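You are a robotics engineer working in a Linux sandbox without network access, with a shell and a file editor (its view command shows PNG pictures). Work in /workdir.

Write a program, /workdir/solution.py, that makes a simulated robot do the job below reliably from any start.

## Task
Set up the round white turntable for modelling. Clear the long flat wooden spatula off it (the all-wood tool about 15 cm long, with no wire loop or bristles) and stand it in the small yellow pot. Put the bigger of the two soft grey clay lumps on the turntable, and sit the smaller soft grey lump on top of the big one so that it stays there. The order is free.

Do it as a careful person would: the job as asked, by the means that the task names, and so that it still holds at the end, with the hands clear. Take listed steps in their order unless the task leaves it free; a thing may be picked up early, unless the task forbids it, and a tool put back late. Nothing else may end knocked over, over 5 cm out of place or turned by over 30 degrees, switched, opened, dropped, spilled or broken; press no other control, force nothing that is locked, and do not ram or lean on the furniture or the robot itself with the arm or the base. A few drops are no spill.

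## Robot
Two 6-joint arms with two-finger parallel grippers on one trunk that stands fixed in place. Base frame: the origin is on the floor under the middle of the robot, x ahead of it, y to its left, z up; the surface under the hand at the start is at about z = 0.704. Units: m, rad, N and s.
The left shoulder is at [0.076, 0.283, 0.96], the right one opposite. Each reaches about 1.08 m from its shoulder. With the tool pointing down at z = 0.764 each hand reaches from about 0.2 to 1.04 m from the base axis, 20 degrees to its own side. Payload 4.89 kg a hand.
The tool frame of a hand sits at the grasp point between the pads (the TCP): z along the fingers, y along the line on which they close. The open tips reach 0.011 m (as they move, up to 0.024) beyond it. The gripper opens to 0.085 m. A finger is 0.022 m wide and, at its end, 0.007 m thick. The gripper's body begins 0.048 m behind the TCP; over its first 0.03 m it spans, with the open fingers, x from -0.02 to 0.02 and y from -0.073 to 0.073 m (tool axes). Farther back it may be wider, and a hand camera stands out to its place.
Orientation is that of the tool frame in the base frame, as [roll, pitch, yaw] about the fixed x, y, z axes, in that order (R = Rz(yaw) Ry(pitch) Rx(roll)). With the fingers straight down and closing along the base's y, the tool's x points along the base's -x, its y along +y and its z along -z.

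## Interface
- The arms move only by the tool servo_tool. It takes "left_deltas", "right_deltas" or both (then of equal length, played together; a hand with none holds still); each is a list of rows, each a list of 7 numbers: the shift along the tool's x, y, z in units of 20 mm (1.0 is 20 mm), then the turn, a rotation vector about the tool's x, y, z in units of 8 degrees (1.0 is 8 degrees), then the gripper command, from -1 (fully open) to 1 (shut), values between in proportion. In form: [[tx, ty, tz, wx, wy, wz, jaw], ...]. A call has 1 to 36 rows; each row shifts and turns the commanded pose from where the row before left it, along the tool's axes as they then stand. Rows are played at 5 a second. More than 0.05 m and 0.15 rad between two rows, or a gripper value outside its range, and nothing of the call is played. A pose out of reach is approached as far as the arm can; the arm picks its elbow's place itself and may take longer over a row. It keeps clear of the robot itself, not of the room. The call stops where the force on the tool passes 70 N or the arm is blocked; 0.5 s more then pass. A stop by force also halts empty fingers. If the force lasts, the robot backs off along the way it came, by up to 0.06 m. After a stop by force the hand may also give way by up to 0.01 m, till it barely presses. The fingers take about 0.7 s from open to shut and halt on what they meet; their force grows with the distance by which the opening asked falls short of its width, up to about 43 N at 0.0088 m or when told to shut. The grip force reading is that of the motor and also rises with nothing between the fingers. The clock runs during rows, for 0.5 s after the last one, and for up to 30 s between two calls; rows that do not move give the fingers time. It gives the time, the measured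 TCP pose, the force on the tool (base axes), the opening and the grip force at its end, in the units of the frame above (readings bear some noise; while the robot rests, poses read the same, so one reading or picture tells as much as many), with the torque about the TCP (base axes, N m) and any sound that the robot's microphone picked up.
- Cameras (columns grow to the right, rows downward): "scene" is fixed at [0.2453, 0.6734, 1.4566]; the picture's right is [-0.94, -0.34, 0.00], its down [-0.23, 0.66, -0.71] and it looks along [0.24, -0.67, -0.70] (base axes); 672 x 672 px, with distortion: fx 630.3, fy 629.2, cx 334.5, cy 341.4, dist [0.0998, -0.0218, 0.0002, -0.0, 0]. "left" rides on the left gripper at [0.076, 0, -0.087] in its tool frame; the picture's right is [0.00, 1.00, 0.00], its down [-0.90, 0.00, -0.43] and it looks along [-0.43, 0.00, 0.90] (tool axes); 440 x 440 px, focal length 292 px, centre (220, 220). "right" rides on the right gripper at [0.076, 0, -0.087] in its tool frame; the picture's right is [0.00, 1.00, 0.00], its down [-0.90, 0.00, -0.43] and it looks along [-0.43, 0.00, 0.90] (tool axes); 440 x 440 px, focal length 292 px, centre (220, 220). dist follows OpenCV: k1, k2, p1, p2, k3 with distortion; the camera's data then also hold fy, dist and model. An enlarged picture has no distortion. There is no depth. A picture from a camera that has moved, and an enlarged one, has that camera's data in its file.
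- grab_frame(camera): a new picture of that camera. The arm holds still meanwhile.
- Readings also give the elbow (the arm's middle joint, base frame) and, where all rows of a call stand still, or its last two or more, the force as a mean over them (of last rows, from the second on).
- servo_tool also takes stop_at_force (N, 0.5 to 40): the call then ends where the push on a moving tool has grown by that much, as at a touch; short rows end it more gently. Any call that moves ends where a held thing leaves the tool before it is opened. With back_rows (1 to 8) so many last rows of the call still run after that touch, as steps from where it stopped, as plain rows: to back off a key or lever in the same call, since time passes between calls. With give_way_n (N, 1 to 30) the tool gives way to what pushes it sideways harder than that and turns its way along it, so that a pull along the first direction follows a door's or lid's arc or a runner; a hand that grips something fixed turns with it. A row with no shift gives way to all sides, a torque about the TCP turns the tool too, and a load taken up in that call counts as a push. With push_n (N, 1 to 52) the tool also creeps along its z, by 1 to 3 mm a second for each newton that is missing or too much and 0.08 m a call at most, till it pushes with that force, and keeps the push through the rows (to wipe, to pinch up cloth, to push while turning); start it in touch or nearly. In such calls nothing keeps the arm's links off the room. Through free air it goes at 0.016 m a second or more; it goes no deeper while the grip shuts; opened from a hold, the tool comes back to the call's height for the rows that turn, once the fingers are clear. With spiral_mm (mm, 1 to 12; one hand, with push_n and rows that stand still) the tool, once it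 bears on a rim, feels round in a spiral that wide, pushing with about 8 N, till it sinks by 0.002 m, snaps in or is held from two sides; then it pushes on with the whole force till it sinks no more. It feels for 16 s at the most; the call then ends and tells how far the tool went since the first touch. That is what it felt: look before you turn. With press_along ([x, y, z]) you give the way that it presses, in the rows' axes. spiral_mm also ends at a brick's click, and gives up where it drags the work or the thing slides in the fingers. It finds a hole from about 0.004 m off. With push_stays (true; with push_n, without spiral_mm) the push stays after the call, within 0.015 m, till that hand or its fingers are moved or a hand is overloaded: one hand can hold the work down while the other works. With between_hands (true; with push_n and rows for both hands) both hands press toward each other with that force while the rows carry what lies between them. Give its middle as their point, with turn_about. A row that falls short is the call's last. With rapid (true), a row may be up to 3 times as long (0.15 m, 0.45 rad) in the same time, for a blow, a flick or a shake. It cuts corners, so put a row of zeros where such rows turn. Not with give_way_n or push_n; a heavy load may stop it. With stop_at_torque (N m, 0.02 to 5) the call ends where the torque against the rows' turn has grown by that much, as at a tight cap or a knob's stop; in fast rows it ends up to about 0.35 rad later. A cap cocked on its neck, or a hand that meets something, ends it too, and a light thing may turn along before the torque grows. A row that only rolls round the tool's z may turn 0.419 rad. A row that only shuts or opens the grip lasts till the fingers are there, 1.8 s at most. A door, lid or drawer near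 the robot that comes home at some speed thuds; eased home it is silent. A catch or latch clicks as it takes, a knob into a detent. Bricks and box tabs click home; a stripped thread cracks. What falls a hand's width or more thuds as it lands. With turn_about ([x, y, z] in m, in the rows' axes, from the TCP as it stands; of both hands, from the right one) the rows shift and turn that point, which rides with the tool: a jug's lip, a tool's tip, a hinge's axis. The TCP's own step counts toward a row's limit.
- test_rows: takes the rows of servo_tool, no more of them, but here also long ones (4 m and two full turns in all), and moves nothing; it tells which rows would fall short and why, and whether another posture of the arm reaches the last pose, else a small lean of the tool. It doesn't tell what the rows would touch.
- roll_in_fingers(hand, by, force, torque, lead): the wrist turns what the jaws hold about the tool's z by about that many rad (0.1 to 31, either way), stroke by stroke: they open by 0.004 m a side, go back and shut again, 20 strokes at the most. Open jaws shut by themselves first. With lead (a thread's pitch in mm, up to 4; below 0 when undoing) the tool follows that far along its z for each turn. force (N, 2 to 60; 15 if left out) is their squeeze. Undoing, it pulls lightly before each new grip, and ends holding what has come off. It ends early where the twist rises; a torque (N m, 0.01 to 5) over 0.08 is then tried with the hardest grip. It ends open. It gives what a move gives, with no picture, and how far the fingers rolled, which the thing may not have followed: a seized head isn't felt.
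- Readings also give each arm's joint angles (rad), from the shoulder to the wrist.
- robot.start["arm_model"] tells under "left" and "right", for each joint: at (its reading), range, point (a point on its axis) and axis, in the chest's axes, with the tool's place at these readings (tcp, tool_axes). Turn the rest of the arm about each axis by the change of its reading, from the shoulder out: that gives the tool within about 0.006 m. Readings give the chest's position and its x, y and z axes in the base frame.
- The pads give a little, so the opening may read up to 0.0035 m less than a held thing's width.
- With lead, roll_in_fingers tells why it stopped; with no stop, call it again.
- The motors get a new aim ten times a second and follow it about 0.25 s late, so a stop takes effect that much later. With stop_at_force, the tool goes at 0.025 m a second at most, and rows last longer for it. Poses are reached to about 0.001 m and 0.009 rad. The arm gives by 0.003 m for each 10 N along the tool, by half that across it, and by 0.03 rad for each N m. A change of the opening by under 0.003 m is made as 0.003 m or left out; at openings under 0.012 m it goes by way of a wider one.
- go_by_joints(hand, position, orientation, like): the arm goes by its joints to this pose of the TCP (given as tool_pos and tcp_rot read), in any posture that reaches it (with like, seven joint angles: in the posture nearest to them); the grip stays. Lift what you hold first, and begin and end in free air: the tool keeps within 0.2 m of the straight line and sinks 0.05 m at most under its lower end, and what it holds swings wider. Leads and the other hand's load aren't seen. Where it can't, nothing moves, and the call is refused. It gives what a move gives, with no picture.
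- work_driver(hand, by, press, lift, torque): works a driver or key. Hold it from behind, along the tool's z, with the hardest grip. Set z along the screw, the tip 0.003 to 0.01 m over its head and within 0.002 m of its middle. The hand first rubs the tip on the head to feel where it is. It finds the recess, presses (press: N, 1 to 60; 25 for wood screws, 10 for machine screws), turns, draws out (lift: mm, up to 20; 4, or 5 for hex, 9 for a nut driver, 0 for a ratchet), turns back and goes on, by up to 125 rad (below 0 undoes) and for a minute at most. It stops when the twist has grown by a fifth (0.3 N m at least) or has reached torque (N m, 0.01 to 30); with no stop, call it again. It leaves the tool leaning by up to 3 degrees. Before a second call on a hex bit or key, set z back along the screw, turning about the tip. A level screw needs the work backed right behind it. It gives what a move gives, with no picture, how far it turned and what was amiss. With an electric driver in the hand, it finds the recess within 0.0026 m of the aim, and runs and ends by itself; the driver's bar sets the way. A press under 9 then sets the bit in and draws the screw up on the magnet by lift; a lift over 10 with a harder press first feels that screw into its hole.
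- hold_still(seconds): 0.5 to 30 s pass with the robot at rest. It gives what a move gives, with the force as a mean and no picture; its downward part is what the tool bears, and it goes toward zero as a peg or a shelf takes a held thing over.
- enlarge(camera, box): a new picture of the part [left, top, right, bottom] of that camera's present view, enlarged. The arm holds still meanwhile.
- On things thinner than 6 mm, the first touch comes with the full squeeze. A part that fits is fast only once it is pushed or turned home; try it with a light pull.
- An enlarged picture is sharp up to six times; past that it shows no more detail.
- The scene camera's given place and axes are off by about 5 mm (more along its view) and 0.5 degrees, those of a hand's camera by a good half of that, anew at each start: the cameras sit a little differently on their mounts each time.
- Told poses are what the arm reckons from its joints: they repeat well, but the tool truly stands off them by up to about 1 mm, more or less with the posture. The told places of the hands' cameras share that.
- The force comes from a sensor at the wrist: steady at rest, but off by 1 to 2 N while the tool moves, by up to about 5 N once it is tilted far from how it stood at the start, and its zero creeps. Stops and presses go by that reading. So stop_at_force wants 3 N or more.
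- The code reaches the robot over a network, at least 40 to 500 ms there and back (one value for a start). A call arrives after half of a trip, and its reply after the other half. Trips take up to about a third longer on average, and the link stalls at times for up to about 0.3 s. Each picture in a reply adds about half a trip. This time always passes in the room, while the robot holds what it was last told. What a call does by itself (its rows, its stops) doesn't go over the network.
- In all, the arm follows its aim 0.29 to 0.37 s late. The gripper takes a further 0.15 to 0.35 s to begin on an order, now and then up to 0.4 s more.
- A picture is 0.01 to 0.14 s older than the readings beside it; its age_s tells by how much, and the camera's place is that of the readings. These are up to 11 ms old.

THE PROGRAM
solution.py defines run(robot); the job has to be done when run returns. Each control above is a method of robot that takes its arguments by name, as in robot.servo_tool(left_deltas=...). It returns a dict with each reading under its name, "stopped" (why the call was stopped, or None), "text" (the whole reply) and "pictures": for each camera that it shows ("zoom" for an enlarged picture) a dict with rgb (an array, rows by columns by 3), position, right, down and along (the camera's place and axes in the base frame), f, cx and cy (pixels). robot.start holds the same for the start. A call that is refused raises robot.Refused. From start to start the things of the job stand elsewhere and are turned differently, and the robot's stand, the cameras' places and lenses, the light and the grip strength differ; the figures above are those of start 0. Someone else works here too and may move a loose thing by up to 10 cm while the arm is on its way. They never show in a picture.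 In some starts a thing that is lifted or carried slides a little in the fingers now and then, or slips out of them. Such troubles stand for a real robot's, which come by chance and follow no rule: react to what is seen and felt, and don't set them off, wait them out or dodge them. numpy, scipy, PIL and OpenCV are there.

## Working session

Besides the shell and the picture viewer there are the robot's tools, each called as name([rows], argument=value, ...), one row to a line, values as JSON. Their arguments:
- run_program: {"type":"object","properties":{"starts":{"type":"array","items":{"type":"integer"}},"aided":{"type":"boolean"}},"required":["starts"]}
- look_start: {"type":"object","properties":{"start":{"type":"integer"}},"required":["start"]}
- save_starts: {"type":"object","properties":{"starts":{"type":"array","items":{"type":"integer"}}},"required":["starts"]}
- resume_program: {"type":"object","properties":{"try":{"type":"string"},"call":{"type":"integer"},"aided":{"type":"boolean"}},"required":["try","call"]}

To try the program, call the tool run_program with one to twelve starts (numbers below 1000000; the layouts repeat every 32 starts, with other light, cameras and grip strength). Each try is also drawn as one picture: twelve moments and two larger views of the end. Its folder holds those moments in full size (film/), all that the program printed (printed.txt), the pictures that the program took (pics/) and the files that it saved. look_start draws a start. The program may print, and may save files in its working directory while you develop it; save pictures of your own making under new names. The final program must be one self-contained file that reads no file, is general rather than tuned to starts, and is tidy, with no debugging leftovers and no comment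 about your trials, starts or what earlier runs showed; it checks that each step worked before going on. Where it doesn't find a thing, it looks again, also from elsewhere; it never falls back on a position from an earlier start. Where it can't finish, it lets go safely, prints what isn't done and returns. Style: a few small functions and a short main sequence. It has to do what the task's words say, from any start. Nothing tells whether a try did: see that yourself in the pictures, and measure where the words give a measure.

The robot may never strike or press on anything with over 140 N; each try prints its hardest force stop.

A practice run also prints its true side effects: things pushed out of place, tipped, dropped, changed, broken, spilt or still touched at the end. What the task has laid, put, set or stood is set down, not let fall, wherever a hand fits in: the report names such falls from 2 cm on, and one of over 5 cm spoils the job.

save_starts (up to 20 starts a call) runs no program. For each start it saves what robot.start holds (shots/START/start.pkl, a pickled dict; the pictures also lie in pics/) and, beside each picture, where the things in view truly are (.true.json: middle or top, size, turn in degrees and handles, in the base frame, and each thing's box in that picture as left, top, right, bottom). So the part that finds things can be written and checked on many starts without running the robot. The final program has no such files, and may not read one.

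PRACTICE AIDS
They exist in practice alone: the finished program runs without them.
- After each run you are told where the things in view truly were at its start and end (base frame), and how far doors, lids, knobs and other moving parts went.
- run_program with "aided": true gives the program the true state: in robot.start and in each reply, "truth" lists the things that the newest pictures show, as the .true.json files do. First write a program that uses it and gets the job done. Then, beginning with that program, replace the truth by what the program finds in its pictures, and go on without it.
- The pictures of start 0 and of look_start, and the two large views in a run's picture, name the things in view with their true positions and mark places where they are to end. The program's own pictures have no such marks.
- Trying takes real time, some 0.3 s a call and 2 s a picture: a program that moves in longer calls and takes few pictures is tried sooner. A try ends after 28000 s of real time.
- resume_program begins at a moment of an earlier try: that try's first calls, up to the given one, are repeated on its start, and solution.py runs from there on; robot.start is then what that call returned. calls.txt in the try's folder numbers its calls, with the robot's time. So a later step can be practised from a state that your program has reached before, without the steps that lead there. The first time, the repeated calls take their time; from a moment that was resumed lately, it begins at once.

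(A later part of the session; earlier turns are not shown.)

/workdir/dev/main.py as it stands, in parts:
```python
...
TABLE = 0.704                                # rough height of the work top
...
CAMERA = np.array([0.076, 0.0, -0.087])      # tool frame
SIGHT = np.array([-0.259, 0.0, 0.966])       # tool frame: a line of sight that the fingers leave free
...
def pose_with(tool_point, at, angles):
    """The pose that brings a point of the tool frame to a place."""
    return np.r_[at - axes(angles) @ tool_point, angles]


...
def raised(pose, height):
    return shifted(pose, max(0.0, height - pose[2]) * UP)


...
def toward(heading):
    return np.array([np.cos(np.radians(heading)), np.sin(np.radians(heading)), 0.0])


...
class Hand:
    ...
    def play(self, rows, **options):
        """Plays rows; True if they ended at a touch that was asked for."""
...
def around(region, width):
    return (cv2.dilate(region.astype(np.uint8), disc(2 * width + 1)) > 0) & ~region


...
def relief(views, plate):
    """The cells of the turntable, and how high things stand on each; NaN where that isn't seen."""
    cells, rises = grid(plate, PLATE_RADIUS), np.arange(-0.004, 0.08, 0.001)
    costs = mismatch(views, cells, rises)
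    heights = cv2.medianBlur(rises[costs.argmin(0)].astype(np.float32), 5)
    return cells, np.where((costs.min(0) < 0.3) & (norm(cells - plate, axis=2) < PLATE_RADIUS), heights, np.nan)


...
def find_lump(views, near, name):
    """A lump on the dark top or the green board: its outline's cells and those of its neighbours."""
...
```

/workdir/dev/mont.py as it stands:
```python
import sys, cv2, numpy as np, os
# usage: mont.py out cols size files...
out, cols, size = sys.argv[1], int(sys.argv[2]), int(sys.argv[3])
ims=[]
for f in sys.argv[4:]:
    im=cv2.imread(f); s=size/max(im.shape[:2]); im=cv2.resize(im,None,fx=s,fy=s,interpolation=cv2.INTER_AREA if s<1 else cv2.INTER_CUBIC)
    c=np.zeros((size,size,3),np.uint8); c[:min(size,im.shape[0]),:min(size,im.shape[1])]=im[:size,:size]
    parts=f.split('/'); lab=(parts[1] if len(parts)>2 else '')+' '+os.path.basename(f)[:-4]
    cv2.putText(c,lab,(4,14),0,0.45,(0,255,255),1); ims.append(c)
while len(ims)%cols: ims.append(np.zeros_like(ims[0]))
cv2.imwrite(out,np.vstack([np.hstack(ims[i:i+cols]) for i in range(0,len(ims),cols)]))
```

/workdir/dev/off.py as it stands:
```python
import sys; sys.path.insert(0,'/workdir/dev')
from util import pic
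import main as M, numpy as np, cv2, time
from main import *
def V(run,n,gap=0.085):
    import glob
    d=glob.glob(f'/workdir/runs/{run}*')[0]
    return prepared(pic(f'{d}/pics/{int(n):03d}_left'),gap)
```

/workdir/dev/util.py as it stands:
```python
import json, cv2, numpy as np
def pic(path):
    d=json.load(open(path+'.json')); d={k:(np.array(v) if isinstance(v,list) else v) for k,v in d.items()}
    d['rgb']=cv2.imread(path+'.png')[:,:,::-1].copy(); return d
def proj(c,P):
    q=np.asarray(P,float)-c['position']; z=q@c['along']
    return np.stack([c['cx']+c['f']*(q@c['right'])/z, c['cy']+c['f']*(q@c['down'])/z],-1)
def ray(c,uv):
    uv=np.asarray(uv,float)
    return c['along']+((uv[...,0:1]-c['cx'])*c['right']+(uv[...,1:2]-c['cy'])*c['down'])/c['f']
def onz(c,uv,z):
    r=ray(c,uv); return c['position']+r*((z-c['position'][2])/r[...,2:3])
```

run_program(starts=[1,5,8,10,14,17,18,19,3], aided=true)

```text
start 1: the program ran to its end; ended at 46 s after 18 calls; force stops 0; side effects: none; picture: runs/012_start1/film.png
truly, at the start (base frame, m): wooden modelling spatula middle [0.848, 0.193, 0.783], turned -173.0 degrees; pinch pot top [0.445, -0.19, 0.709], turned -90.0 degrees; big clay lump middle [0.444, 0.047, 0.715]; middle of the turntable top [0.778, 0.147, 0.78], turned -90.0 degrees; small clay lump middle [0.475, -0.071, 0.714]; dark purple paint cap middle [0.735, -0.28, 0.845], turned -90.0 degrees; frosted can cap middle [0.794, -0.346, 0.901], turned -90.0 degrees; neon pink paint cap middle [0.791, -0.246, 0.858], turned -90.0 degrees; varnish spray button middle [0.794, -0.346, 0.902], slid to -0.0 (shut 0.0, open 0.003); neon yellow paint cap middle [0.672, -0.367, 0.854], turned -90.0 degrees; glue cap middle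 [0.748, -0.218, 0.825], turned -90.0 degrees; blue paint tube middle [0.64, -0.306, 0.813], turned -98.0 degrees; dark purple paint bottle middle [0.735, -0.28, 0.794], turned -90.0 degrees; fixative spray button middle [0.712, -0.444, 0.902], slid to -0.0 (shut 0.0, open 0.003); neon pink paint bottle middle [0.791, -0.246, 0.801], turned -90.0 degrees; lime pencil middle [0.715, -0.16, 0.803], turned 0.0 degrees
truly, at the end (base frame, m): wooden modelling spatula middle [0.848, 0.193, 0.783], turned -173.0 degrees; big clay lump middle [0.763, 0.136, 0.791]; middle of the turntable top [0.778, 0.147, 0.78], turned -90.0 degrees; turntable plate middle [0.778, 0.147, 0.772], turned to 0.0 degrees (shut 0.0, open 360.0); craft mat middle [0.852, 0.152, 0.721], turned -82.0 degrees; wooden paintbrush middle [0.971, 0.17, 0.798], turned -113.0 degrees; dark blue paintbrush middle [0.978, 0.159, 0.804], turned -115.0 degrees; wire loop tool middle [0.781, -0.028, 0.724], turned 173.0 degrees; long blue paintbrush middle [0.984, 0.156, 0.808], turned -114.0 degrees; short blue paintbrush middle [0.98, 0.177, 0.78], turned -114.0 degrees; blue round paintbrush middle [0.992, 0.16, 0.801], turned -113.0 degrees; pointed modelling tool middle [0.958, 0.16, 0.727], turned -69.0 degrees; wooden rib middle [0.932, 0.241, 0.724], turned -27.0 degrees; water mist bottle middle [0.944, -0.009, 0.74], turned -8.0 degrees; dry clay scrap middle [0.739, 0.352, 0.778], turned -14.0 degrees; opened yellow paint tube middle [0.977, 0.246, 0.784], turned -90.0 degrees
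truly, parts that move: varnish spray button slides from 0 (shut) to 3 (open) mm: -0 at the start, -0 to -0 on the way, -0 at the end; fixative spray button slides from 0 (shut) to 3 (open) mm: -0 at the start, -0 to -0 on the way, -0 at the end; turntable plate turns from 0 (shut) to 360 (open) degrees: -0 at the start, -0 to -0 on the way, 0 at the end
    #1 TRUE wooden modelling spatula [0.848, 0.193, 0.783] yaw=-173.0 tilt=0
    #1 TRUE big clay lump [0.444, 0.047, 0.715] top_z=0.736
    #1 TRUE small clay lump [0.475, -0.071, 0.714] top_z=0.73
variant -45 0.062 1
    #2 t7.9 [0.4452, 0.0482, 0.7549] o0.0853 g0.2 F[-0.4, 0.1, 0.6] 
    #2 TRUE yellow pinch pot [0.445, -0.19, 0.734] yaw=-90.0 tilt=0
    #3 t11.4 [0.446, 0.0489, 0.7147] o0.0853 g0.2 F[0.0, 0.0, 1.0] stopped in row 12 (left hand): the force on the tool changed by as much as 
    #4 t12.6 [0.4452, 0.0482, 0.7223] o0.0853 g0.1 F[0.0, -0.3, 0.2] 
    #5 t14.2 [0.4451, 0.048, 0.7228] o0.0712 g2.3 F[-0.8, -0.8, 1.8] 
    #6 t15.4 [0.4448, 0.0478, 0.7231] o0.0712 g1.6 F[-0.6, -0.3, 1.1] 
    #7 t17.8 [0.4452, 0.0482, 0.7235] o0.0673 g3.5 F[0.5, -0.1, 2.7] 
    #8 t19.0 [0.4452, 0.0482, 0.724] o0.0668 g2.6 F[0.5, -0.5, 0.0] 
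    #9 t21.1 [0.4453, 0.0482, 0.7244] o0.0635 g6.3 F[0.8, 0.1, 2.0] 
    #9 TRUE big clay lump [0.446, 0.049, 0.716] top_z=0.737
    #10 t23.8 [0.4449, 0.0485, 0.739] o0.064 g3.5 F[0.1, 0.8, -1.5] 
    #10 TRUE big clay lump [0.445, 0.049, 0.73] top_z=0.75
held 3.7 [0.0, 0.5, -1.3]
    #12 t32.2 [0.7619, 0.136, 0.8169] o0.064 g3.8 F[0.0, -0.2, -1.5] 
    #12 TRUE big clay lump [0.763, 0.136, 0.808] top_z=0.828
held 3.9 [-0.1, -0.6, -1.4]
    #14 t39.1 [0.7623, 0.1357, 0.8009] o0.0633 g4.9 F[0.1, 0.1, 0.6] stopped in row 12 (left hand): the force on the tool changed by as much as 
    #14 TRUE big clay lump [0.763, 0.136, 0.792] top_z=0.813
    #15 t40.9 [0.7622, 0.1358, 0.7999] o0.0853 g0.1 F[0.6, -0.5, 1.2] 
    #16 t43.3 [0.7617, 0.1364, 0.8609] o0.0853 g0.1 F[0.0, -0.3, 0.8] 
    #17 t44.9 [0.7833, 0.1255, 0.8852] o0.0853 g0.0 F[-0.1, 0.3, 0.1]

start 5: the program ran to its end; ended at 37 s after 18 calls; force stops 0; side effects: none; picture: runs/012_start5/film.png
truly, at the start (base frame, m): wooden modelling spatula middle [0.804, -0.015, 0.783], turned -162.0 degrees; pinch pot top [0.445, -0.29, 0.709], turned -90.0 degrees; big clay lump middle [0.444, -0.053, 0.715]; middle of the turntable top [0.778, 0.047, 0.78], turned -90.0 degrees; small clay lump middle [0.475, -0.171, 0.714]; dry clay scrap middle [0.71, 0.273, 0.773], turned -155.0 degrees; dry clay scrap middle [0.725, 0.255, 0.772], turned -115.0 degrees; dry clay scrap middle [0.739, 0.252, 0.778], turned -14.0 degrees; dry clay scrap middle [0.71, 0.291, 0.777], turned 135.0 degrees; flat wooden stick middle [0.751, 0.279, 0.788], turned 22.0 degrees; dry clay scrap middle [0.718, 0.265, 0.762], turned -148.0 degrees; dry clay scrap middle [0.736, 0.283, 0.774], turned -61.0 degrees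; dry clay scrap middle [0.752, 0.253, 0.771], turned -58.0 degrees; dry clay scrap middle [0.738, 0.255, 0.762], turned -90.0 degrees; dry clay scrap middle [0.713, 0.286, 0.762], turned 163.0 degrees; dry clay scrap middle [0.716, 0.299, 0.769], turned 132.0 degrees
truly, at the end (base frame, m): wooden modelling spatula middle [0.803, -0.015, 0.783], turned -162.0 degrees; pinch pot top [0.445, -0.29, 0.709], turned -90.0 degrees; big clay lump middle [0.771, 0.066, 0.793]; middle of the turntable top [0.778, 0.047, 0.78], turned -90.0 degrees; small clay lump middle [0.475, -0.171, 0.714]; turntable plate middle [0.778, 0.047, 0.772], turned to -0.2 degrees (shut 0.0, open 360.0); craft mat middle [0.852, 0.052, 0.721], turned -82.0 degrees; wooden paintbrush middle [0.971, 0.07, 0.798], turned -113.0 degrees; dark blue paintbrush middle [0.978, 0.059, 0.804], turned -115.0 degrees; short blue paintbrush middle [0.98, 0.077, 0.78], turned -114.0 degrees; blue round paintbrush middle [0.992, 0.06, 0.801], turned -113.0 degrees; wooden rib middle [0.932, 0.141, 0.724], turned -27.0 degrees; pointed modelling tool middle [0.957, 0.06, 0.727], turned -69.0 degrees; dry clay scrap middle [0.752, 0.253, 0.771], turned -58.0 degrees; opened yellow paint tube middle [0.977, 0.146, 0.784], turned -90.0 degrees; dry clay scrap middle [0.725, 0.255, 0.772], turned -115.0 degrees
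truly, parts that move: turntable plate turns from 0 (shut) to 360 (open) degrees: -0 at the start, -0.2 to -0 on the way, -0.2 at the end; fixative spray button slides from 0 (shut) to 3 (open) mm: -0 at the start, -0 to -0 on the way, -0 at the end
    #1 TRUE wooden modelling spatula [0.804, -0.015, 0.783] yaw=-162.0 tilt=0
    #1 TRUE big clay lump [0.444, -0.053, 0.715] top_z=0.736
    #1 TRUE small clay lump [0.475, -0.171, 0.714] top_z=0.73
variant -45 0.058 1
    #2 t6.8 [0.4452, -0.0511, 0.755] o0.0852 g0.0 F[-0.4, 0.7, 0.4] 
    #2 TRUE yellow pinch pot [0.445, -0.29, 0.734] yaw=-90.0 tilt=0
    #3 t10.0 [0.445, -0.0514, 0.7148] o0.0852 g0.3 F[0.3, 1.0, 1.0] stopped in row 12 (left hand): the force on the tool changed by as much as 
    #4 t10.9 [0.4454, -0.0521, 0.7219] o0.0852 g0.1 F[-0.3, 0.1, -0.3] 
    #5 t12.2 [0.4449, -0.0521, 0.7232] o0.0707 g2.3 F[-1.1, -0.6, 0.8] 
    #6 t13.1 [0.4454, -0.0518, 0.7234] o0.0707 g1.9 F[-2.1, -1.1, 0.0] 
    #7 t14.4 [0.4457, -0.0518, 0.7244] o0.0656 g6.5 F[-0.7, 0.4, 1.8] 
    #8 t15.3 [0.4455, -0.0516, 0.7248] o0.0653 g5.4 F[-0.3, 0.0, 0.0] 
    #9 t16.7 [0.4456, -0.0513, 0.7256] o0.0597 g8.8 F[0.8, 1.3, 1.7] 
    #9 TRUE big clay lump [0.446, -0.051, 0.717] top_z=0.738
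    #10 t18.2 [0.445, -0.0511, 0.7394] o0.0592 g6.7 F[-0.1, 0.2, -2.4] 
    #10 TRUE big clay lump [0.446, -0.051, 0.73] top_z=0.751
held 6.5 [0.1, 0.4, -2.2]
    #12 t26.1 [0.7701, 0.065, 0.8177] o0.0588 g6.0 F[-1.0, 0.1, -1.7] 
    #12 TRUE big clay lump [0.771, 0.066, 0.809] top_z=0.829
held 6.4 [-0.2, 0.5, -1.6]
    #14 t32.6 [0.7707, 0.0653, 0.8021] o0.0592 g5.9 F[-0.3, 0.2, 0.6] stopped in row 11 (left hand): the force on the tool changed by as much as 
    #14 TRUE big clay lump [0.772, 0.066, 0.793] top_z=0.814
    #15 t33.9 [0.7707, 0.0654, 0.8022] o0.0848 g0.1 F[-0.3, 0.2, 0.3] 
    #16 t36.0 [0.7709, 0.0658, 0.8619] o0.0848 g0.1 F[-0.1, 0.2, -0.3] 
    #17 t37.3 [0.7922, 0.0552, 0.8864] o0.0852 g0.0 F[-0.6, 0.6, -0.2]

start 8: the program ran to its end; ended at 40 s after 18 calls; force stops 0; side effects: none; picture: runs/012_start8/film.png
truly, at the start (base frame, m): wooden modelling spatula middle [0.878, -0.008, 0.783], turned 37.0 degrees; pinch pot top [0.495, -0.29, 0.709], turned -90.0 degrees; big clay lump middle [0.494, -0.053, 0.715]; middle of the turntable top [0.828, 0.047, 0.78], turned -90.0 degrees; small clay lump middle [0.525, -0.171, 0.714]; yellow pinch pot middle [0.495, -0.29, 0.734], turned -90.0 degrees; blue paint tube middle [0.69, -0.406, 0.813], turned -98.0 degrees; white tissue ball middle [0.695, -0.342, 0.77], turned -90.0 degrees; lime pencil middle [0.765, -0.26, 0.803], turned 0.0 degrees; black pastel box middle [0.748, -0.313, 0.77], turned -78.0 degrees; dark purple paint cap middle [0.785, -0.38, 0.845], turned -90.0 degrees; glue cap middle [0.798, -0.318, 0.825], turned -90.0 degrees; neon yellow paint cap middle [0.722, -0.467, 0.854], turned -90.0 degrees; blue tube's cap middle [0.69, -0.406, 0.752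], turned -98.0 degrees; small glue bottle middle [0.798, -0.318, 0.782], turned -90.0 degrees; dark purple paint bottle middle [0.785, -0.38, 0.794], turned -90.0 degrees
truly, at the end (base frame, m): wooden modelling spatula middle [0.879, -0.007, 0.783], turned 39.0 degrees; pinch pot top [0.495, -0.29, 0.709], turned -90.0 degrees; big clay lump middle [0.815, 0.061, 0.793]; middle of the turntable top [0.828, 0.047, 0.78], turned -88.0 degrees; small clay lump middle [0.525, -0.171, 0.714]; turntable plate middle [0.828, 0.047, 0.772], turned to 1.6 degrees (shut 0.0, open 360.0); craft mat middle [0.902, 0.052, 0.721], turned -82.0 degrees; wooden paintbrush middle [1.021, 0.07, 0.798], turned -113.0 degrees; dark blue paintbrush middle [1.028, 0.059, 0.804], turned -115.0 degrees; long blue paintbrush middle [1.034, 0.056, 0.808], turned -114.0 degrees; short blue paintbrush middle [1.03, 0.077, 0.78], turned -114.0 degrees; blue round paintbrush middle [1.042, 0.06, 0.801], turned -113.0 degrees; dry clay scrap middle [0.789, 0.252, 0.778], turned -14.0 degrees; wooden rib middle [0.982, 0.141, 0.724], turned -27.0 degrees; pointed modelling tool middle [1.007, 0.06, 0.727], turned -69.0 degrees; dry clay scrap middle [0.802, 0.253, 0.771], turned -58.0 degrees
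truly, parts that move: turntable plate turns from 0 (shut) to 360 (open) degrees: -0 at the start, -0.1 to 1.6 on the way, 1.6 at the end
    #1 TRUE wooden modelling spatula [0.878, -0.008, 0.783] yaw=37.0 tilt=0
    #1 TRUE big clay lump [0.494, -0.053, 0.715] top_z=0.736
    #1 TRUE small clay lump [0.525, -0.171, 0.714] top_z=0.73
variant -45 0.054 1
    #2 t6.8 [0.4956, -0.0514, 0.7551] o0.0853 g0.0 F[-0.3, 0.3, -0.4] 
    #2 TRUE yellow pinch pot [0.495, -0.29, 0.734] yaw=-90.0 tilt=0
    #3 t10.2 [0.4956, -0.0517, 0.7141] o0.0853 g0.0 F[0.2, 1.2, 0.3] stopped in row 12 (left hand): the force on the tool changed by as much as 
    #4 t11.2 [0.4954, -0.0515, 0.7216] o0.0853 g0.0 F[-0.6, 1.0, -0.8] 
    #5 t12.6 [0.4952, -0.052, 0.7225] o0.0712 g2.4 F[-1.5, -1.0, 0.2] 
    #6 t13.6 [0.4951, -0.052, 0.7236] o0.0707 g0.9 F[-1.3, -0.3, -1.2] 
    #7 t15.7 [0.4955, -0.0514, 0.7245] o0.0647 g6.3 F[-0.6, 0.6, 1.5] 
    #7 TRUE big clay lump [0.495, -0.051, 0.715] top_z=0.736
    #8 t16.7 [0.4953, -0.0518, 0.7248] o0.0647 g5.7 F[0.5, 2.2, 0.0] 
    #9 t18.2 [0.4951, -0.0513, 0.7258] o0.0588 g9.1 F[1.5, 0.7, 2.3] 
    #9 TRUE big clay lump [0.496, -0.051, 0.717] top_z=0.738
    #10 t19.8 [0.4947, -0.0516, 0.7394] o0.0572 g6.7 F[-0.2, 1.2, -2.9] 
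    #10 TRUE big clay lump [0.496, -0.051, 0.731] top_z=0.752
held 6.3 [-0.2, 1.2, -2.6]
    #12 t28.0 [0.8156, 0.061, 0.8177] o0.0572 g6.6 F[-0.6, 0.2, -2.0] 
    #12 TRUE big clay lump [0.817, 0.062, 0.809] top_z=0.83
held 7.2 [-0.5, 0.4, -2.2]
    #14 t34.6 [0.8158, 0.0609, 0.8025] o0.0572 g7.1 F[-0.5, 0.3, -1.0] stopped in row 12 (left hand): the force on the tool changed by as much as 
    #14 TRUE big clay lump [0.817, 0.062, 0.794] top_z=0.815
    #15 t36.3 [0.815, 0.0613, 0.8022] o0.0853 g0.1 F[-0.5, 0.9, -0.7] 
    #15 TRUE big clay lump [0.815, 0.061, 0.793] top_z=0.814
    #16 t38.5 [0.8151, 0.0611, 0.8622] o0.0853 g0.1 F[-0.2, 0.2, -0.5] 
    #17 t39.9 [0.8365, 0.0514, 0.886] o0.0853 g0.2 F[-0.7, 0.7, -0.9]

start 10: the program crashed; ended at 15 s after 7 calls; force stops 0; side effects: clay lump is still touched; picture: runs/012_start10/film.png
truly, at the start (base frame, m): wooden modelling spatula middle [0.843, 0.067, 0.783], turned 139.0 degrees; pinch pot top [0.495, -0.19, 0.709], turned -90.0 degrees; big clay lump middle [0.494, 0.047, 0.715]; middle of the turntable top [0.828, 0.147, 0.78], turned -90.0 degrees; small clay lump middle [0.525, -0.071, 0.714]; dark purple paint cap middle [0.785, -0.28, 0.845], turned -90.0 degrees; neon yellow paint cap middle [0.722, -0.367, 0.854], turned -90.0 degrees; blue paint tube middle [0.69, -0.306, 0.813], turned -98.0 degrees; frosted can cap middle [0.844, -0.346, 0.901], turned -90.0 degrees; varnish spray button middle [0.844, -0.346, 0.902], slid to -0.0 (shut 0.0, open 0.003); neon pink paint cap middle [0.841, -0.246, 0.858], turned -90.0 degrees; dry clay scrap middle [0.76, 0.373, 0.773], turned -155.0 degrees; glue cap middle [0.798, -0.218, 0.825], turned -90.0 degrees; dry clay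 scrap middle [0.76, 0.391, 0.777], turned 135.0 degrees; dry clay scrap middle [0.775, 0.355, 0.772], turned -115.0 degrees; dry clay scrap middle [0.789, 0.352, 0.778], turned -14.0 degrees
truly, at the end (base frame, m): wooden modelling spatula middle [0.843, 0.067, 0.783], turned 139.0 degrees; pinch pot top [0.495, -0.19, 0.709], turned -90.0 degrees; big clay lump middle [0.498, 0.049, 0.716]; middle of the turntable top [0.828, 0.147, 0.78], turned -90.0 degrees; small clay lump middle [0.525, -0.071, 0.714]; yellow pinch pot middle [0.495, -0.19, 0.734], turned -90.0 degrees; turntable middle [0.828, 0.147, 0.743], turned -90.0 degrees; turntable plate middle [0.828, 0.147, 0.772], turned to -0.0 degrees (shut 0.0, open 360.0); wire loop tool middle [0.831, -0.028, 0.724], turned 173.0 degrees; lime pencil middle [0.765, -0.16, 0.803], turned 0.0 degrees; white tissue ball middle [0.695, -0.242, 0.77], turned -90.0 degrees; black pastel box middle [0.748, -0.213, 0.77], turned -78.0 degrees; crimson paint cap middle [0.69, -0.443, 0.894], turned -90.0 degrees; small glue bottle middle [0.798, -0.218, 0.782], turned -90.0 degrees; dry clay scrap middle [0.775, 0.355, 0.772], turned -115.0 degrees; dry clay scrap middle [0.768, 0.365, 0.762], turned -148.0 degrees
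truly, parts that move: varnish spray button slides from 0 (shut) to 3 (open) mm: -0 at the start, -0 to -0 on the way, -0 at the end; turntable plate turns from 0 (shut) to 360 (open) degrees: -0 at the start, -0 to -0 on the way, -0 at the end
    #1 TRUE wooden modelling spatula [0.843, 0.067, 0.783] yaw=139.0 tilt=0
    #1 TRUE big clay lump [0.494, 0.047, 0.715] top_z=0.736
    #1 TRUE small clay lump [0.525, -0.071, 0.714] top_z=0.73
variant -45 0.058 0
    #2 t7.4 [0.4897, 0.0531, 0.7552] o0.0851 g0.0 F[-0.4, 0.5, 0.2] 
    #2 TRUE yellow pinch pot [0.495, -0.19, 0.734] yaw=-90.0 tilt=0
    #3 t10.6 [0.49, 0.0533, 0.7147] o0.0851 g0.3 F[-0.2, 0.2, 1.2] stopped in row 12 (left hand): the force on the tool changed by as much as 
    #4 t11.5 [0.4893, 0.0534, 0.7221] o0.0851 g0.1 F[-0.9, 0.4, -0.3] 
    #5 t12.8 [0.4891, 0.0533, 0.7226] o0.0714 g2.3 F[-1.7, -0.2, 0.9] 
    #6 t13.7 [0.49, 0.0538, 0.7232] o0.0711 g1.8 F[-2.1, -0.6, -0.5] 
    #7 t15.5 [0.4905, 0.0543, 0.7241] o0.065 g0.3 F[0.5, 0.5, 0.9] stopped in row 1 (left hand): the held thing left the tool; the commanded p
    #7 TRUE big clay lump [0.498, 0.049, 0.716] top_z=0.737
Traceback (most recent call last):
  File "solution.py", line 685, in run
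    _run(_Spy(robot))
    ~~~~^^^^^^^^^^^^^
  File "solution.py", line 649, in run
    hand.move(np.r_[at[:2], floor + 0.0025 + finger_length(gap), heading, 0, 0]); hand.grip(gap)
                                                                                  ~~~~~~~~~^^^^^
  File "solution.py", line 118, in grip
    self.play([[0.0] * 6 + [1 - 2 * self.gap / OPEN]])
    ~~~~~~~~~^^^^^^^^^^^^^^^^^^^^^^^^^^^^^^^^^^^^^^^^^
  File "solution.py", line 101, in play
    raise Trouble(why)
<run_path>.Trouble: stopped in row 1 (left hand): the held thing left the tool; the commanded pose is now the measured one

start 14: the program crashed; ended at 18 s after 7 calls; force stops 0; side effects: clay lump is still touched; picture: runs/012_start14/film.png
truly, at the start (base frame, m): wooden modelling spatula middle [0.897, 0.055, 0.783], turned -138.0 degrees; pinch pot top [0.495, -0.24, 0.709], turned -90.0 degrees; big clay lump middle [0.494, -0.003, 0.715]; middle of the turntable top [0.828, 0.097, 0.78], turned -90.0 degrees; small clay lump middle [0.525, -0.121, 0.714]; neon yellow paint cap middle [0.722, -0.417, 0.854], turned -90.0 degrees; crimson paint cap middle [0.69, -0.493, 0.894], turned -90.0 degrees; fixative spray button middle [0.762, -0.494, 0.902], slid to -0.0 (shut 0.0, open 0.003); dark purple paint cap middle [0.785, -0.33, 0.845], turned -90.0 degrees; frosted can cap middle [0.844, -0.396, 0.901], turned -90.0 degrees; varnish spray button middle [0.844, -0.396, 0.902], slid to -0.0 (shut 0.0, open 0.003); blue paint tube middle [0.69, -0.356, 0.813], turned -98.0 degrees; neon pink paint cap middle [0.841, -0.296, 0.858], turned -90.0 degrees; neon yellow paint bottle middle [0.722, -0.417, 0.8], turned -90.0 degrees; glue cap middle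 [0.798, -0.268, 0.825], turned -90.0 degrees; crimson paint bottle middle [0.69, -0.493, 0.821], turned -90.0 degrees
truly, at the end (base frame, m): wooden modelling spatula middle [0.897, 0.055, 0.783], turned -138.0 degrees; pinch pot top [0.495, -0.24, 0.709], turned -90.0 degrees; big clay lump middle [0.495, -0.003, 0.717]; middle of the turntable top [0.828, 0.097, 0.78], turned -90.0 degrees; small clay lump middle [0.525, -0.121, 0.714]; yellow pinch pot middle [0.495, -0.24, 0.734], turned -90.0 degrees; wire loop tool middle [0.831, -0.078, 0.724], turned 173.0 degrees; turntable plate middle [0.828, 0.097, 0.772], turned to -0.0 degrees (shut 0.0, open 360.0); lime pencil middle [0.765, -0.21, 0.803], turned 0.0 degrees; white tissue ball middle [0.695, -0.292, 0.77], turned -90.0 degrees; black pastel box middle [0.748, -0.263, 0.77], turned -78.0 degrees; pink modelling pick middle [0.854, -0.152, 0.724], turned -92.0 degrees; crimson paint cap middle [0.69, -0.493, 0.894], turned -90.0 degrees; blue tube's cap middle [0.69, -0.356, 0.752], turned -98.0 degrees; small glue bottle middle [0.798, -0.268, 0.782], turned -90.0 degrees; blue paint tube middle [0.69, -0.356, 0.813], turned -98.0 degrees
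truly, parts that move: fixative spray button slides from 0 (shut) to 3 (open) mm: -0 at the start, -0 to -0 on the way, -0 at the end; varnish spray button slides from 0 (shut) to 3 (open) mm: -0 at the start, -0 to -0 on the way, -0 at the end; turntable plate turns from 0 (shut) to 360 (open) degrees: -0 at the start, -0 to -0 on the way, -0 at the end
    #1 TRUE wooden modelling spatula [0.897, 0.055, 0.783] yaw=-138.0 tilt=0
    #1 TRUE big clay lump [0.494, -0.003, 0.715] top_z=0.736
    #1 TRUE small clay lump [0.525, -0.121, 0.714] top_z=0.73
variant -60 0.058 1
    #2 t7.4 [0.4939, -0.0032, 0.7557] o0.0851 g0.0 F[0.1, 0.2, 0.4] 
    #2 TRUE yellow pinch pot [0.495, -0.24, 0.734] yaw=-90.0 tilt=0
    #3 t11.0 [0.4942, -0.0033, 0.7151] o0.0851 g0.2 F[0.7, 0.2, 1.5] stopped in row 12 (left hand): the force on the tool changed by as much as 
    #4 t12.3 [0.494, -0.0032, 0.7232] o0.0851 g0.0 F[0.4, 0.7, 0.0] 
    #5 t14.1 [0.4945, -0.0032, 0.7244] o0.0697 g7.0 F[1.1, 1.3, 2.8] 
    #6 t15.3 [0.4942, -0.0031, 0.7246] o0.0697 g6.4 F[1.4, -0.2, 2.8] 
    #7 t17.4 [0.4933, -0.0029, 0.7225] o0.0708 g2.4 F[-0.9, -0.6, -0.5] stopped in row 1 (left hand): the held thing left the tool; the commanded p
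Traceback (most recent call last):
  File "solution.py", line 685, in run
    _run(_Spy(robot))
    ~~~~^^^^^^^^^^^^^
  File "solution.py", line 649, in run
    hand.move(np.r_[at[:2], floor + 0.0025 + finger_length(gap), heading, 0, 0]); hand.grip(gap)
                                                                                  ~~~~~~~~~^^^^^
  File "solution.py", line 118, in grip
    self.play([[0.0] * 6 + [1 - 2 * self.gap / OPEN]])
    ~~~~~~~~~^^^^^^^^^^^^^^^^^^^^^^^^^^^^^^^^^^^^^^^^^
  File "solution.py", line 101, in play
    raise Trouble(why)
<run_path>.Trouble: stopped in row 1 (left hand): the held thing left the tool; the commanded pose is now the measured one

start 17: the program crashed; ended at 18 s after 9 calls; force stops 0; side effects: clay lump is still touched; picture: runs/012_start17/film.png
truly, at the start (base frame, m): wooden modelling spatula middle [0.748, -0.033, 0.783], turned 158.0 degrees; pinch pot top [0.445, -0.29, 0.709], turned -90.0 degrees; big clay lump middle [0.444, -0.053, 0.715]; middle of the turntable top [0.778, 0.047, 0.78], turned -90.0 degrees; small clay lump middle [0.475, -0.171, 0.714]; blue paint tube middle [0.64, -0.406, 0.813], turned -98.0 degrees; neon yellow paint cap middle [0.672, -0.467, 0.854], turned -90.0 degrees; crimson paint cap middle [0.64, -0.543, 0.894], turned -90.0 degrees; yellow pinch pot middle [0.445, -0.29, 0.734], turned -90.0 degrees; white tissue ball middle [0.645, -0.342, 0.77], turned -90.0 degrees; dark purple paint cap middle [0.735, -0.38, 0.845], turned -90.0 degrees; neon yellow paint bottle middle [0.672, -0.467, 0.8], turned -90.0 degrees; blue tube's cap middle [0.64, -0.406, 0.752], turned -98.0 degrees; crimson paint bottle middle [0.64, -0.543, 0.821], turned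 -90.0 degrees; fixative spray button middle [0.712, -0.544, 0.902], slid to -0.0 (shut 0.0, open 0.003); turntable plate middle [0.778, 0.047, 0.772], turned to -0.0 degrees (shut 0.0, open 360.0)
truly, at the end (base frame, m): wooden modelling spatula middle [0.748, -0.033, 0.783], turned 158.0 degrees; pinch pot top [0.445, -0.29, 0.709], turned -90.0 degrees; big clay lump middle [0.447, -0.05, 0.717]; middle of the turntable top [0.778, 0.047, 0.78], turned -90.0 degrees; small clay lump middle [0.475, -0.171, 0.714]; yellow pinch pot middle [0.445, -0.29, 0.734], turned -90.0 degrees; crimson paint cap middle [0.64, -0.543, 0.894], turned -90.0 degrees; wire loop tool middle [0.781, -0.127, 0.724], turned 173.0 degrees; turntable plate middle [0.778, 0.047, 0.772], turned to -0.0 degrees (shut 0.0, open 360.0); lime pencil middle [0.715, -0.26, 0.803], turned 0.0 degrees; white tissue ball middle [0.645, -0.342, 0.77], turned -90.0 degrees; black pastel box middle [0.698, -0.313, 0.77], turned -78.0 degrees; pink modelling pick middle [0.804, -0.202, 0.724], turned -92.0 degrees; fixative spray button middle [0.712, -0.544, 0.902], slid to -0.0 (shut 0.0, open 0.003); crimson paint bottle middle [0.64, -0.543, 0.821], turned -90.0 degrees; neon yellow paint cap middle [0.672, -0.467, 0.854], turned -90.0 degrees
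truly, parts that move: fixative spray button slides from 0 (shut) to 3 (open) mm: -0 at the start, -0 to -0 on the way, -0 at the end; turntable plate turns from 0 (shut) to 360 (open) degrees: -0 at the start, -0 to -0 on the way, -0 at the end
    #1 TRUE wooden modelling spatula [0.748, -0.033, 0.783] yaw=158.0 tilt=0
    #1 TRUE big clay lump [0.444, -0.053, 0.715] top_z=0.736
    #1 TRUE small clay lump [0.475, -0.171, 0.714] top_z=0.73
variant -30 0.058 1
    #2 t5.7 [0.446, -0.0498, 0.7548] o0.0853 g0.0 F[-0.3, 0.8, 0.2] 
    #2 TRUE yellow pinch pot [0.445, -0.29, 0.734] yaw=-90.0 tilt=0
    #3 t9.1 [0.4455, -0.0501, 0.7143] o0.0853 g0.0 F[0.4, 1.3, 1.1] stopped in row 12 (left hand): the force on the tool changed by as much as 
    #4 t10.2 [0.4462, -0.0493, 0.7219] o0.0853 g0.0 F[-1.0, 0.6, -1.1] 
    #5 t11.9 [0.446, -0.0503, 0.7227] o0.0697 g3.3 F[-1.9, 0.2, 1.5] 
    #6 t13.0 [0.446, -0.0492, 0.7232] o0.0697 g2.4 F[-2.1, -1.2, -0.2] 
    #7 t15.1 [0.4463, -0.0495, 0.7247] o0.0632 g5.2 F[-1.7, 0.6, 2.6] 
    #7 TRUE big clay lump [0.446, -0.051, 0.716] top_z=0.736
    #8 t16.2 [0.446, -0.0497, 0.7248] o0.0632 g5.3 F[-0.6, 1.6, 2.0] 
    #9 t18.2 [0.4459, -0.0494, 0.7242] o0.0577 g3.5 F[0.4, 0.8, 0.6] stopped in row 1 (left hand): the held thing left the tool; the commanded p
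Traceback (most recent call last):
  File "solution.py", line 685, in run
    _run(_Spy(robot))
    ~~~~^^^^^^^^^^^^^
  File "solution.py", line 649, in run
    hand.move(np.r_[at[:2], floor + 0.0025 + finger_length(gap), heading, 0, 0]); hand.grip(gap)
                                                                                  ~~~~~~~~~^^^^^
  File "solution.py", line 118, in grip
    self.play([[0.0] * 6 + [1 - 2 * self.gap / OPEN]])
    ~~~~~~~~~^^^^^^^^^^^^^^^^^^^^^^^^^^^^^^^^^^^^^^^^^
  File "solution.py", line 101, in play
    raise Trouble(why)
<run_path>.Trouble: stopped in row 1 (left hand): the held thing left the tool; the commanded pose is now the measured one

start 18: the program crashed; ended at 20 s after 10 calls; force stops 0; side effects: none; picture: runs/012_start18/film.png
truly, at the start (base frame, m): wooden modelling spatula middle [0.895, 0.108, 0.783], turned -92.0 degrees; pinch pot top [0.495, -0.29, 0.709], turned -90.0 degrees; big clay lump middle [0.494, -0.053, 0.715]; middle of the turntable top [0.828, 0.047, 0.78], turned -90.0 degrees; small clay lump middle [0.525, -0.171, 0.714]; yellow pinch pot middle [0.495, -0.29, 0.734], turned -90.0 degrees; blue paint tube middle [0.69, -0.406, 0.813], turned -98.0 degrees; white tissue ball middle [0.695, -0.342, 0.77], turned -90.0 degrees; neon yellow paint cap middle [0.722, -0.467, 0.854], turned -90.0 degrees; dark purple paint cap middle [0.785, -0.38, 0.845], turned -90.0 degrees; crimson paint cap middle [0.69, -0.543, 0.894], turned -90.0 degrees; blue tube's cap middle [0.69, -0.406, 0.752], turned -98.0 degrees; lime pencil middle [0.765, -0.26, 0.803], turned 0.0 degrees; black pastel box middle [0.748, -0.313, 0.77], turned -78.0 degrees; glue cap middle [0.798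, -0.318, 0.825], turned -90.0 degrees; neon yellow paint bottle middle [0.722, -0.467, 0.8], turned -90.0 degrees
truly, at the end (base frame, m): wooden modelling spatula middle [0.895, 0.108, 0.783], turned -92.0 degrees; pinch pot top [0.495, -0.29, 0.709], turned -90.0 degrees; big clay lump middle [0.491, -0.053, 0.715]; middle of the turntable top [0.828, 0.047, 0.78], turned -90.0 degrees; small clay lump middle [0.525, -0.171, 0.714]; yellow pinch pot middle [0.495, -0.29, 0.734], turned -90.0 degrees; lime pencil middle [0.765, -0.26, 0.803], turned 0.0 degrees; turntable plate middle [0.828, 0.047, 0.772], turned to -0.0 degrees (shut 0.0, open 360.0); wire loop tool middle [0.831, -0.127, 0.724], turned 173.0 degrees; white tissue ball middle [0.695, -0.342, 0.77], turned -90.0 degrees; black pastel box middle [0.748, -0.313, 0.77], turned -78.0 degrees; crimson paint cap middle [0.69, -0.543, 0.894], turned -90.0 degrees; pink modelling pick middle [0.854, -0.202, 0.724], turned -92.0 degrees; blue tube's cap middle [0.69, -0.406, 0.752], turned -98.0 degrees; small glue bottle middle [0.798, -0.318, 0.782], turned -90.0 degrees; blue paint tube middle [0.69, -0.406, 0.813], turned -98.0 degrees
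truly, parts that move: turntable plate turns from 0 (shut) to 360 (open) degrees: -0 at the start, -0 to -0 on the way, -0 at the end
    #1 TRUE wooden modelling spatula [0.895, 0.108, 0.783] yaw=-92.0 tilt=0
    #1 TRUE big clay lump [0.494, -0.053, 0.715] top_z=0.736
    #1 TRUE small clay lump [0.525, -0.171, 0.714] top_z=0.73
variant -75 0.058 1
    #2 t7.2 [0.4921, -0.0538, 0.7556] o0.0852 g0.0 F[-0.6, -0.2, -0.1] 
    #2 TRUE yellow pinch pot [0.495, -0.29, 0.734] yaw=-90.0 tilt=0
    #3 t9.9 [0.4929, -0.0541, 0.7275] o0.0852 g0.1 F[0.2, 0.1, 0.7] stopped in row 10 (left hand): the force on the tool changed by as much as 
    #4 t10.8 [0.4907, -0.0529, 0.735] o0.0852 g0.1 F[0.3, 0.0, -0.5] 
    #5 t12.2 [0.4922, -0.053, 0.7372] o0.072 g5.1 F[1.5, 0.9, 3.7] 
    #5 TRUE big clay lump [0.492, -0.053, 0.715] top_z=0.736
    #6 t13.1 [0.4924, -0.0534, 0.7371] o0.072 g4.4 F[0.4, 1.5, 3.5] 
    #7 t15.1 [0.4918, -0.0538, 0.7384] o0.066 g7.7 F[0.2, 1.2, 7.1] 
    #8 t16.1 [0.4918, -0.0538, 0.7384] o0.066 g7.5 F[0.1, 1.0, 7.3] 
    #9 t18.1 [0.492, -0.0538, 0.7397] o0.0604 g11.0 F[-1.0, 0.4, 9.7] 
    #10 t19.7 [0.4912, -0.0533, 0.7498] o0.058 g0.1 F[-0.8, -0.4, -0.6] stopped in row 4 (left hand): the held thing left the tool; the commanded p
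Traceback (most recent call last):
  File "solution.py", line 685, in run
    _run(_Spy(robot))
    ~~~~^^^^^^^^^^^^^
  File "solution.py", line 650, in run
    hand.move(shifted(hand.pose,0.015*UP),pace=0.004)
    ~~~~~~~~~^^^^^^^^^^^^^^^^^^^^^^^^^^^^^^^^^^^^^^^^
  File "solution.py", line 105, in move
    self.play(self.rows(way, pace))
    ~~~~~~~~~^^^^^^^^^^^^^^^^^^^^^^
  File "solution.py", line 101, in play
    raise Trouble(why)
<run_path>.Trouble: stopped in row 4 (left hand): the held thing left the tool; the commanded pose is now the measured one

start 19: the program crashed; ended at 16 s after 7 calls; force stops 0; side effects: clay lump is still touched; picture: runs/012_start19/film.png
truly, at the start (base frame, m): wooden modelling spatula middle [0.83, 0.155, 0.783], turned 92.0 degrees; big clay lump middle [0.444, -0.003, 0.715]; middle of the turntable top [0.778, 0.097, 0.78], turned -90.0 degrees; small clay lump middle [0.475, -0.121, 0.714]; dark purple paint cap middle [0.735, -0.33, 0.845], turned -90.0 degrees; glue cap middle [0.748, -0.268, 0.825], turned -90.0 degrees; neon pink paint cap middle [0.791, -0.296, 0.858], turned -90.0 degrees; lime pencil middle [0.715, -0.21, 0.803], turned 0.0 degrees; frosted can cap middle [0.794, -0.396, 0.901], turned -90.0 degrees; varnish spray button middle [0.794, -0.396, 0.902], slid to -0.0 (shut 0.0, open 0.003); blue paint tube middle [0.64, -0.356, 0.813], turned -98.0 degrees; neon yellow paint cap middle [0.672, -0.417, 0.854], turned -90.0 degrees; black pastel box middle [0.698, -0.263, 0.77], turned -78.0 degrees; small glue bottle middle [0.748, -0.268, 0.782], turned -90.0 degrees; white tissue ball middle [0.645, -0.292, 0.77], turned -90.0 degrees; dark purple paint bottle middle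 [0.735, -0.33, 0.794], turned -90.0 degrees
truly, at the end (base frame, m): wooden modelling spatula middle [0.83, 0.155, 0.783], turned 92.0 degrees; big clay lump middle [0.445, -0.001, 0.718]; middle of the turntable top [0.778, 0.097, 0.78], turned -90.0 degrees; small clay lump middle [0.475, -0.121, 0.714]; yellow pinch pot middle [0.445, -0.24, 0.734], turned -90.0 degrees; wire loop tool middle [0.781, -0.078, 0.724], turned 173.0 degrees; crimson paint cap middle [0.64, -0.493, 0.894], turned -90.0 degrees; turntable plate middle [0.778, 0.097, 0.772], turned to -0.0 degrees (shut 0.0, open 360.0); lime pencil middle [0.715, -0.21, 0.803], turned 0.0 degrees; white tissue ball middle [0.645, -0.292, 0.77], turned -90.0 degrees; black pastel box middle [0.698, -0.263, 0.77], turned -78.0 degrees; pink modelling pick middle [0.804, -0.152, 0.724], turned -92.0 degrees; brown jar lid middle [0.584, -0.693, 0.772], turned -90.0 degrees; fixative spray button middle [0.712, -0.494, 0.902], slid to -0.0 (shut 0.0, open 0.003); blue tube's cap middle [0.64, -0.356, 0.752], turned -98.0 degrees; small glue bottle middle [0.748, -0.268, 0.782], turned -90.0 degrees
truly, parts that move: varnish spray button slides from 0 (shut) to 3 (open) mm: -0 at the start, -0 to -0 on the way, -0 at the end; turntable plate turns from 0 (shut) to 360 (open) degrees: -0 at the start, -0 to -0 on the way, -0 at the end; fixative spray button slides from 0 (shut) to 3 (open) mm: -0 at the start, -0 to -0 on the way, -0 at the end
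    #1 TRUE wooden modelling spatula [0.83, 0.155, 0.783] yaw=92.0 tilt=0
    #1 TRUE big clay lump [0.444, -0.003, 0.715] top_z=0.736
    #1 TRUE small clay lump [0.475, -0.121, 0.714] top_z=0.73
variant -45 0.05 1
    #2 t7.0 [0.4445, -0.0016, 0.7549] o0.0852 g0.1 F[0.2, 0.1, 0.7] 
    #2 TRUE yellow pinch pot [0.445, -0.24, 0.734] yaw=-90.0 tilt=0
    #3 t10.2 [0.4457, -0.0018, 0.7147] o0.0852 g0.4 F[-0.2, -0.4, 2.3] stopped in row 12 (left hand): the force on the tool changed by as much as 
    #4 t11.2 [0.4445, -0.002, 0.7222] o0.0852 g0.1 F[0.5, 0.5, 0.3] 
    #5 t12.6 [0.4455, -0.0018, 0.7229] o0.0709 g2.0 F[-0.7, -0.9, 2.6] 
    #6 t13.6 [0.4445, -0.0016, 0.7243] o0.0705 g0.3 F[0.3, -1.0, -0.7] 
    #7 t15.8 [0.4448, -0.0009, 0.7252] o0.0601 g0.2 F[0.5, 0.5, 1.1] stopped in row 1 (left hand): the held thing left the tool; the commanded p
    #7 TRUE big clay lump [0.445, -0.001, 0.718] top_z=0.739
Traceback (most recent call last):
  File "solution.py", line 685, in run
    _run(_Spy(robot))
    ~~~~^^^^^^^^^^^^^
  File "solution.py", line 649, in run
    hand.move(np.r_[at[:2], floor + 0.0025 + finger_length(gap), heading, 0, 0]); hand.grip(gap)
                                                                                  ~~~~~~~~~^^^^^
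  File "solution.py", line 118, in grip
    self.play([[0.0] * 6 + [1 - 2 * self.gap / OPEN]])
    ~~~~~~~~~^^^^^^^^^^^^^^^^^^^^^^^^^^^^^^^^^^^^^^^^^
  File "solution.py", line 101, in play
    raise Trouble(why)
<run_path>.Trouble: stopped in row 1 (left hand): the held thing left the tool; the commanded pose is now the measured one

start 3: the program ran to its end; ended at 12 s after 4 calls; force stops 0; side effects: none; picture: runs/012_start3/film.png
truly, at the start (base frame, m): wooden modelling spatula middle [0.847, 0.036, 0.783], turned -23.0 degrees; pinch pot top [0.495, -0.29, 0.709], turned -90.0 degrees; big clay lump middle [0.494, -0.053, 0.715]; middle of the turntable top [0.828, 0.047, 0.78], turned -90.0 degrees; small clay lump middle [0.525, -0.171, 0.714]; dark purple paint cap middle [0.785, -0.38, 0.845], turned -90.0 degrees; neon yellow paint cap middle [0.722, -0.467, 0.854], turned -90.0 degrees; blue paint tube middle [0.69, -0.406, 0.813], turned -98.0 degrees; glue cap middle [0.798, -0.318, 0.825], turned -90.0 degrees; neon pink paint cap middle [0.841, -0.346, 0.858], turned -90.0 degrees; lime pencil middle [0.765, -0.26, 0.803], turned 0.0 degrees; white tissue ball middle [0.695, -0.342, 0.77], turned -90.0 degrees; frosted can cap middle [0.844, -0.446, 0.901], turned -90.0 degrees; black pastel box middle [0.748, -0.313, 0.77], turned -78.0 degrees; varnish spray button middle [0.844, -0.446, 0.902], slid to -0.0 (shut 0.0, open 0.003); dry clay scrap middle [0.775, 0.255, 0.772], turned -115.0 degrees
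truly, at the end (base frame, m): wooden modelling spatula middle [0.847, 0.036, 0.783], turned -23.0 degrees; pinch pot top [0.495, -0.29, 0.709], turned -90.0 degrees; big clay lump middle [0.494, -0.053, 0.715]; middle of the turntable top [0.828, 0.047, 0.78], turned -90.0 degrees; small clay lump middle [0.525, -0.171, 0.714]; yellow pinch pot middle [0.495, -0.29, 0.734], turned -90.0 degrees; white tissue ball middle [0.695, -0.342, 0.77], turned -90.0 degrees; blue paint tube middle [0.69, -0.406, 0.813], turned -98.0 degrees; lime pencil middle [0.765, -0.26, 0.803], turned 0.0 degrees; black pastel box middle [0.748, -0.313, 0.77], turned -78.0 degrees; blue tube's cap middle [0.69, -0.406, 0.752], turned -98.0 degrees; glue cap middle [0.798, -0.318, 0.825], turned -90.0 degrees; small glue bottle middle [0.798, -0.318, 0.782], turned -90.0 degrees; dark purple paint cap middle [0.785, -0.38, 0.845], turned -90.0 degrees; dark purple paint bottle middle [0.785, -0.38, 0.794], turned -90.0 degrees; neon yellow paint cap middle [0.722, -0.467, 0.854], turned -90.0 degrees
truly, parts that move: varnish spray button slides from 0 (shut) to 3 (open) mm: -0 at the start, -0 to -0 on the way, -0 at the end; turntable plate turns from 0 (shut) to 360 (open) degrees: -0 at the start, -0 to -0 on the way, -0 at the end
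    #1 TRUE wooden modelling spatula [0.847, 0.036, 0.783] yaw=-23.0 tilt=0
    #1 TRUE big clay lump [0.494, -0.053, 0.715] top_z=0.736
    #1 TRUE small clay lump [0.525, -0.171, 0.714] top_z=0.73
    #2 t8.2 [0.4277, -0.2228, 0.8627] o0.0043 g0.1 F[0.1, -0.4, 0.6] 
    #2 TRUE yellow pinch pot [0.495, -0.29, 0.734] yaw=-90.0 tilt=0
13 every row is in reach
    #4 t12.0 [0.5708, -0.2483, 0.8599] o0.0043 g0.0 F[-0.2, -0.2, 0.2] 
clock: 12.0
left_tool_pos: [0.5708, -0.2483, 0.8599]
left_tcp_rot: [3.136, -0.26, -1.745]
left_ft_force: [-0.2, -0.2, 0.2]
left_torque: [0.04, -0.03, -0.02]
left_opening: 0.0043
left_gripper_force: 0.0
left_joint angles: [0.691, 0.883, 0.0, 1.077, 2.086, 1.342, 2.101]
left_elbow: [0.3078, 0.2048, 1.2302]
right_tool_pos: [0.3999, -0.6197, 1.1239]
right_tcp_rot: [-3.141, 0.0, -3.141]
right_ft_force: [-0.5, 0.3, 0.0]
right_torque: [-0.04, -0.07, 0.0]
right_opening: 0.0853
right_gripper_force: 0.0
right_joint angles: [-0.88, -0.29, 0.0, 1.864, 1.574, 1.571, -0.88]
right_elbow: [-0.0122, -0.322, 1.3667]
left joints allow a turn about the tool's z of: [5.061, -0.873]
chest position: [0.0, 0.0001,  [ 0.5708     -0.2483      0.8599     80.01886475 14.89690267  0.32043545]
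```

```bash
cd /workdir && diff <(head -624 runs/011_start3/solution.py) dev/main.py; cat > dev/exp1.py <<'E'

def run(robot):
    hand = Hand(robot, "left"); hand.gap=0.004
    print(hand.pose)
    w=pose_with(CAMERA + 0.26 * SIGHT, np.array([0.4917,-0.2857,0.704])-0.075*toward(170), (80, 15, 0))
    rows=hand.rows([raised(hand.pose, TABLE + 0.16),np.r_[w[:5] * [1, 1, 1, 1, 0] + [0, 0, 0, 0, -25], 0],w],0.025)
    print(len(rows))
    hand.play(rows); print(hand.now['text'][:400], hand.pose)
E
cat dev/main.py dev/exp1.py dev/wrap.py > solution.py
cat > dev/t2.py <<'E'
from off import *
ims=[]
for run,ns in (('011_start3',(94,96,98)),('011_start8',(82,84,86)),('011_start18',(159,161,164))):
    vs=[V(run,n) for n in ns]
    l=find_lump(vs,np.array([0.49,-0.047,0.704]),'big lump')
    cells,h=relief(vs,l['at'])
    from scipy.spatial import cKDTree
    ins=cKDTree(l['cells'][:,:2]).query(cells[...,:2])[0]<0.001
    hh=np.where(ins,h,np.nan); ok=np.isfinite(hh)
    print(l['at'].round(4), ok.sum()/ins.sum(), (cells[ok]*hh[ok][:,None]).sum(0)/hh[ok].sum(), (cells[ok]*hh[ok][:,None]**2).sum(0)/(hh[ok]**2).sum())
    im=cv2.applyColorMap(np.clip(np.nan_to_num(h)*7000,0,255).astype(np.uint8),cv2.COLORMAP_JET); im[np.isnan(h)]=0; im[around(ins,1)]=255
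    t=np.round((np.array([0.494,-0.053])-cells[0,0,:2])*1000).astype(int); cv2.circle(im,(t[1],t[0]),2,(255,255,255),-1)
    ims.append(cv2.resize(im[63:203,63:203][::-1,::-1],None,fx=3,fy=3,interpolation=0))
cv2.imwrite('/workdir/dev/v.png',np.hstack(ims))
E
cd dev; python3 t2.py; cd ..; python3 dev/mont.py dev/v2.png 3 440 runs/012_start{1,5,8}/pics/0[1-9]*_left.png
```

```text
[ 0.4894 -0.0491  0.702 ] 0.9861717612809315 [ 0.48932954 -0.05594384  0.70200002] [ 0.48986123 -0.05776942  0.70200002]
[ 0.4882 -0.0458  0.702 ] 0.9959655235650101 [ 0.48818007 -0.05254058  0.70199999] [ 0.48854208 -0.0542575   0.70199998]
[ 0.4908 -0.0447  0.704 ] 0.9945014662756598 [ 0.49146821 -0.05143878  0.70400001] [ 0.49218283 -0.05328026  0.70400005]
```

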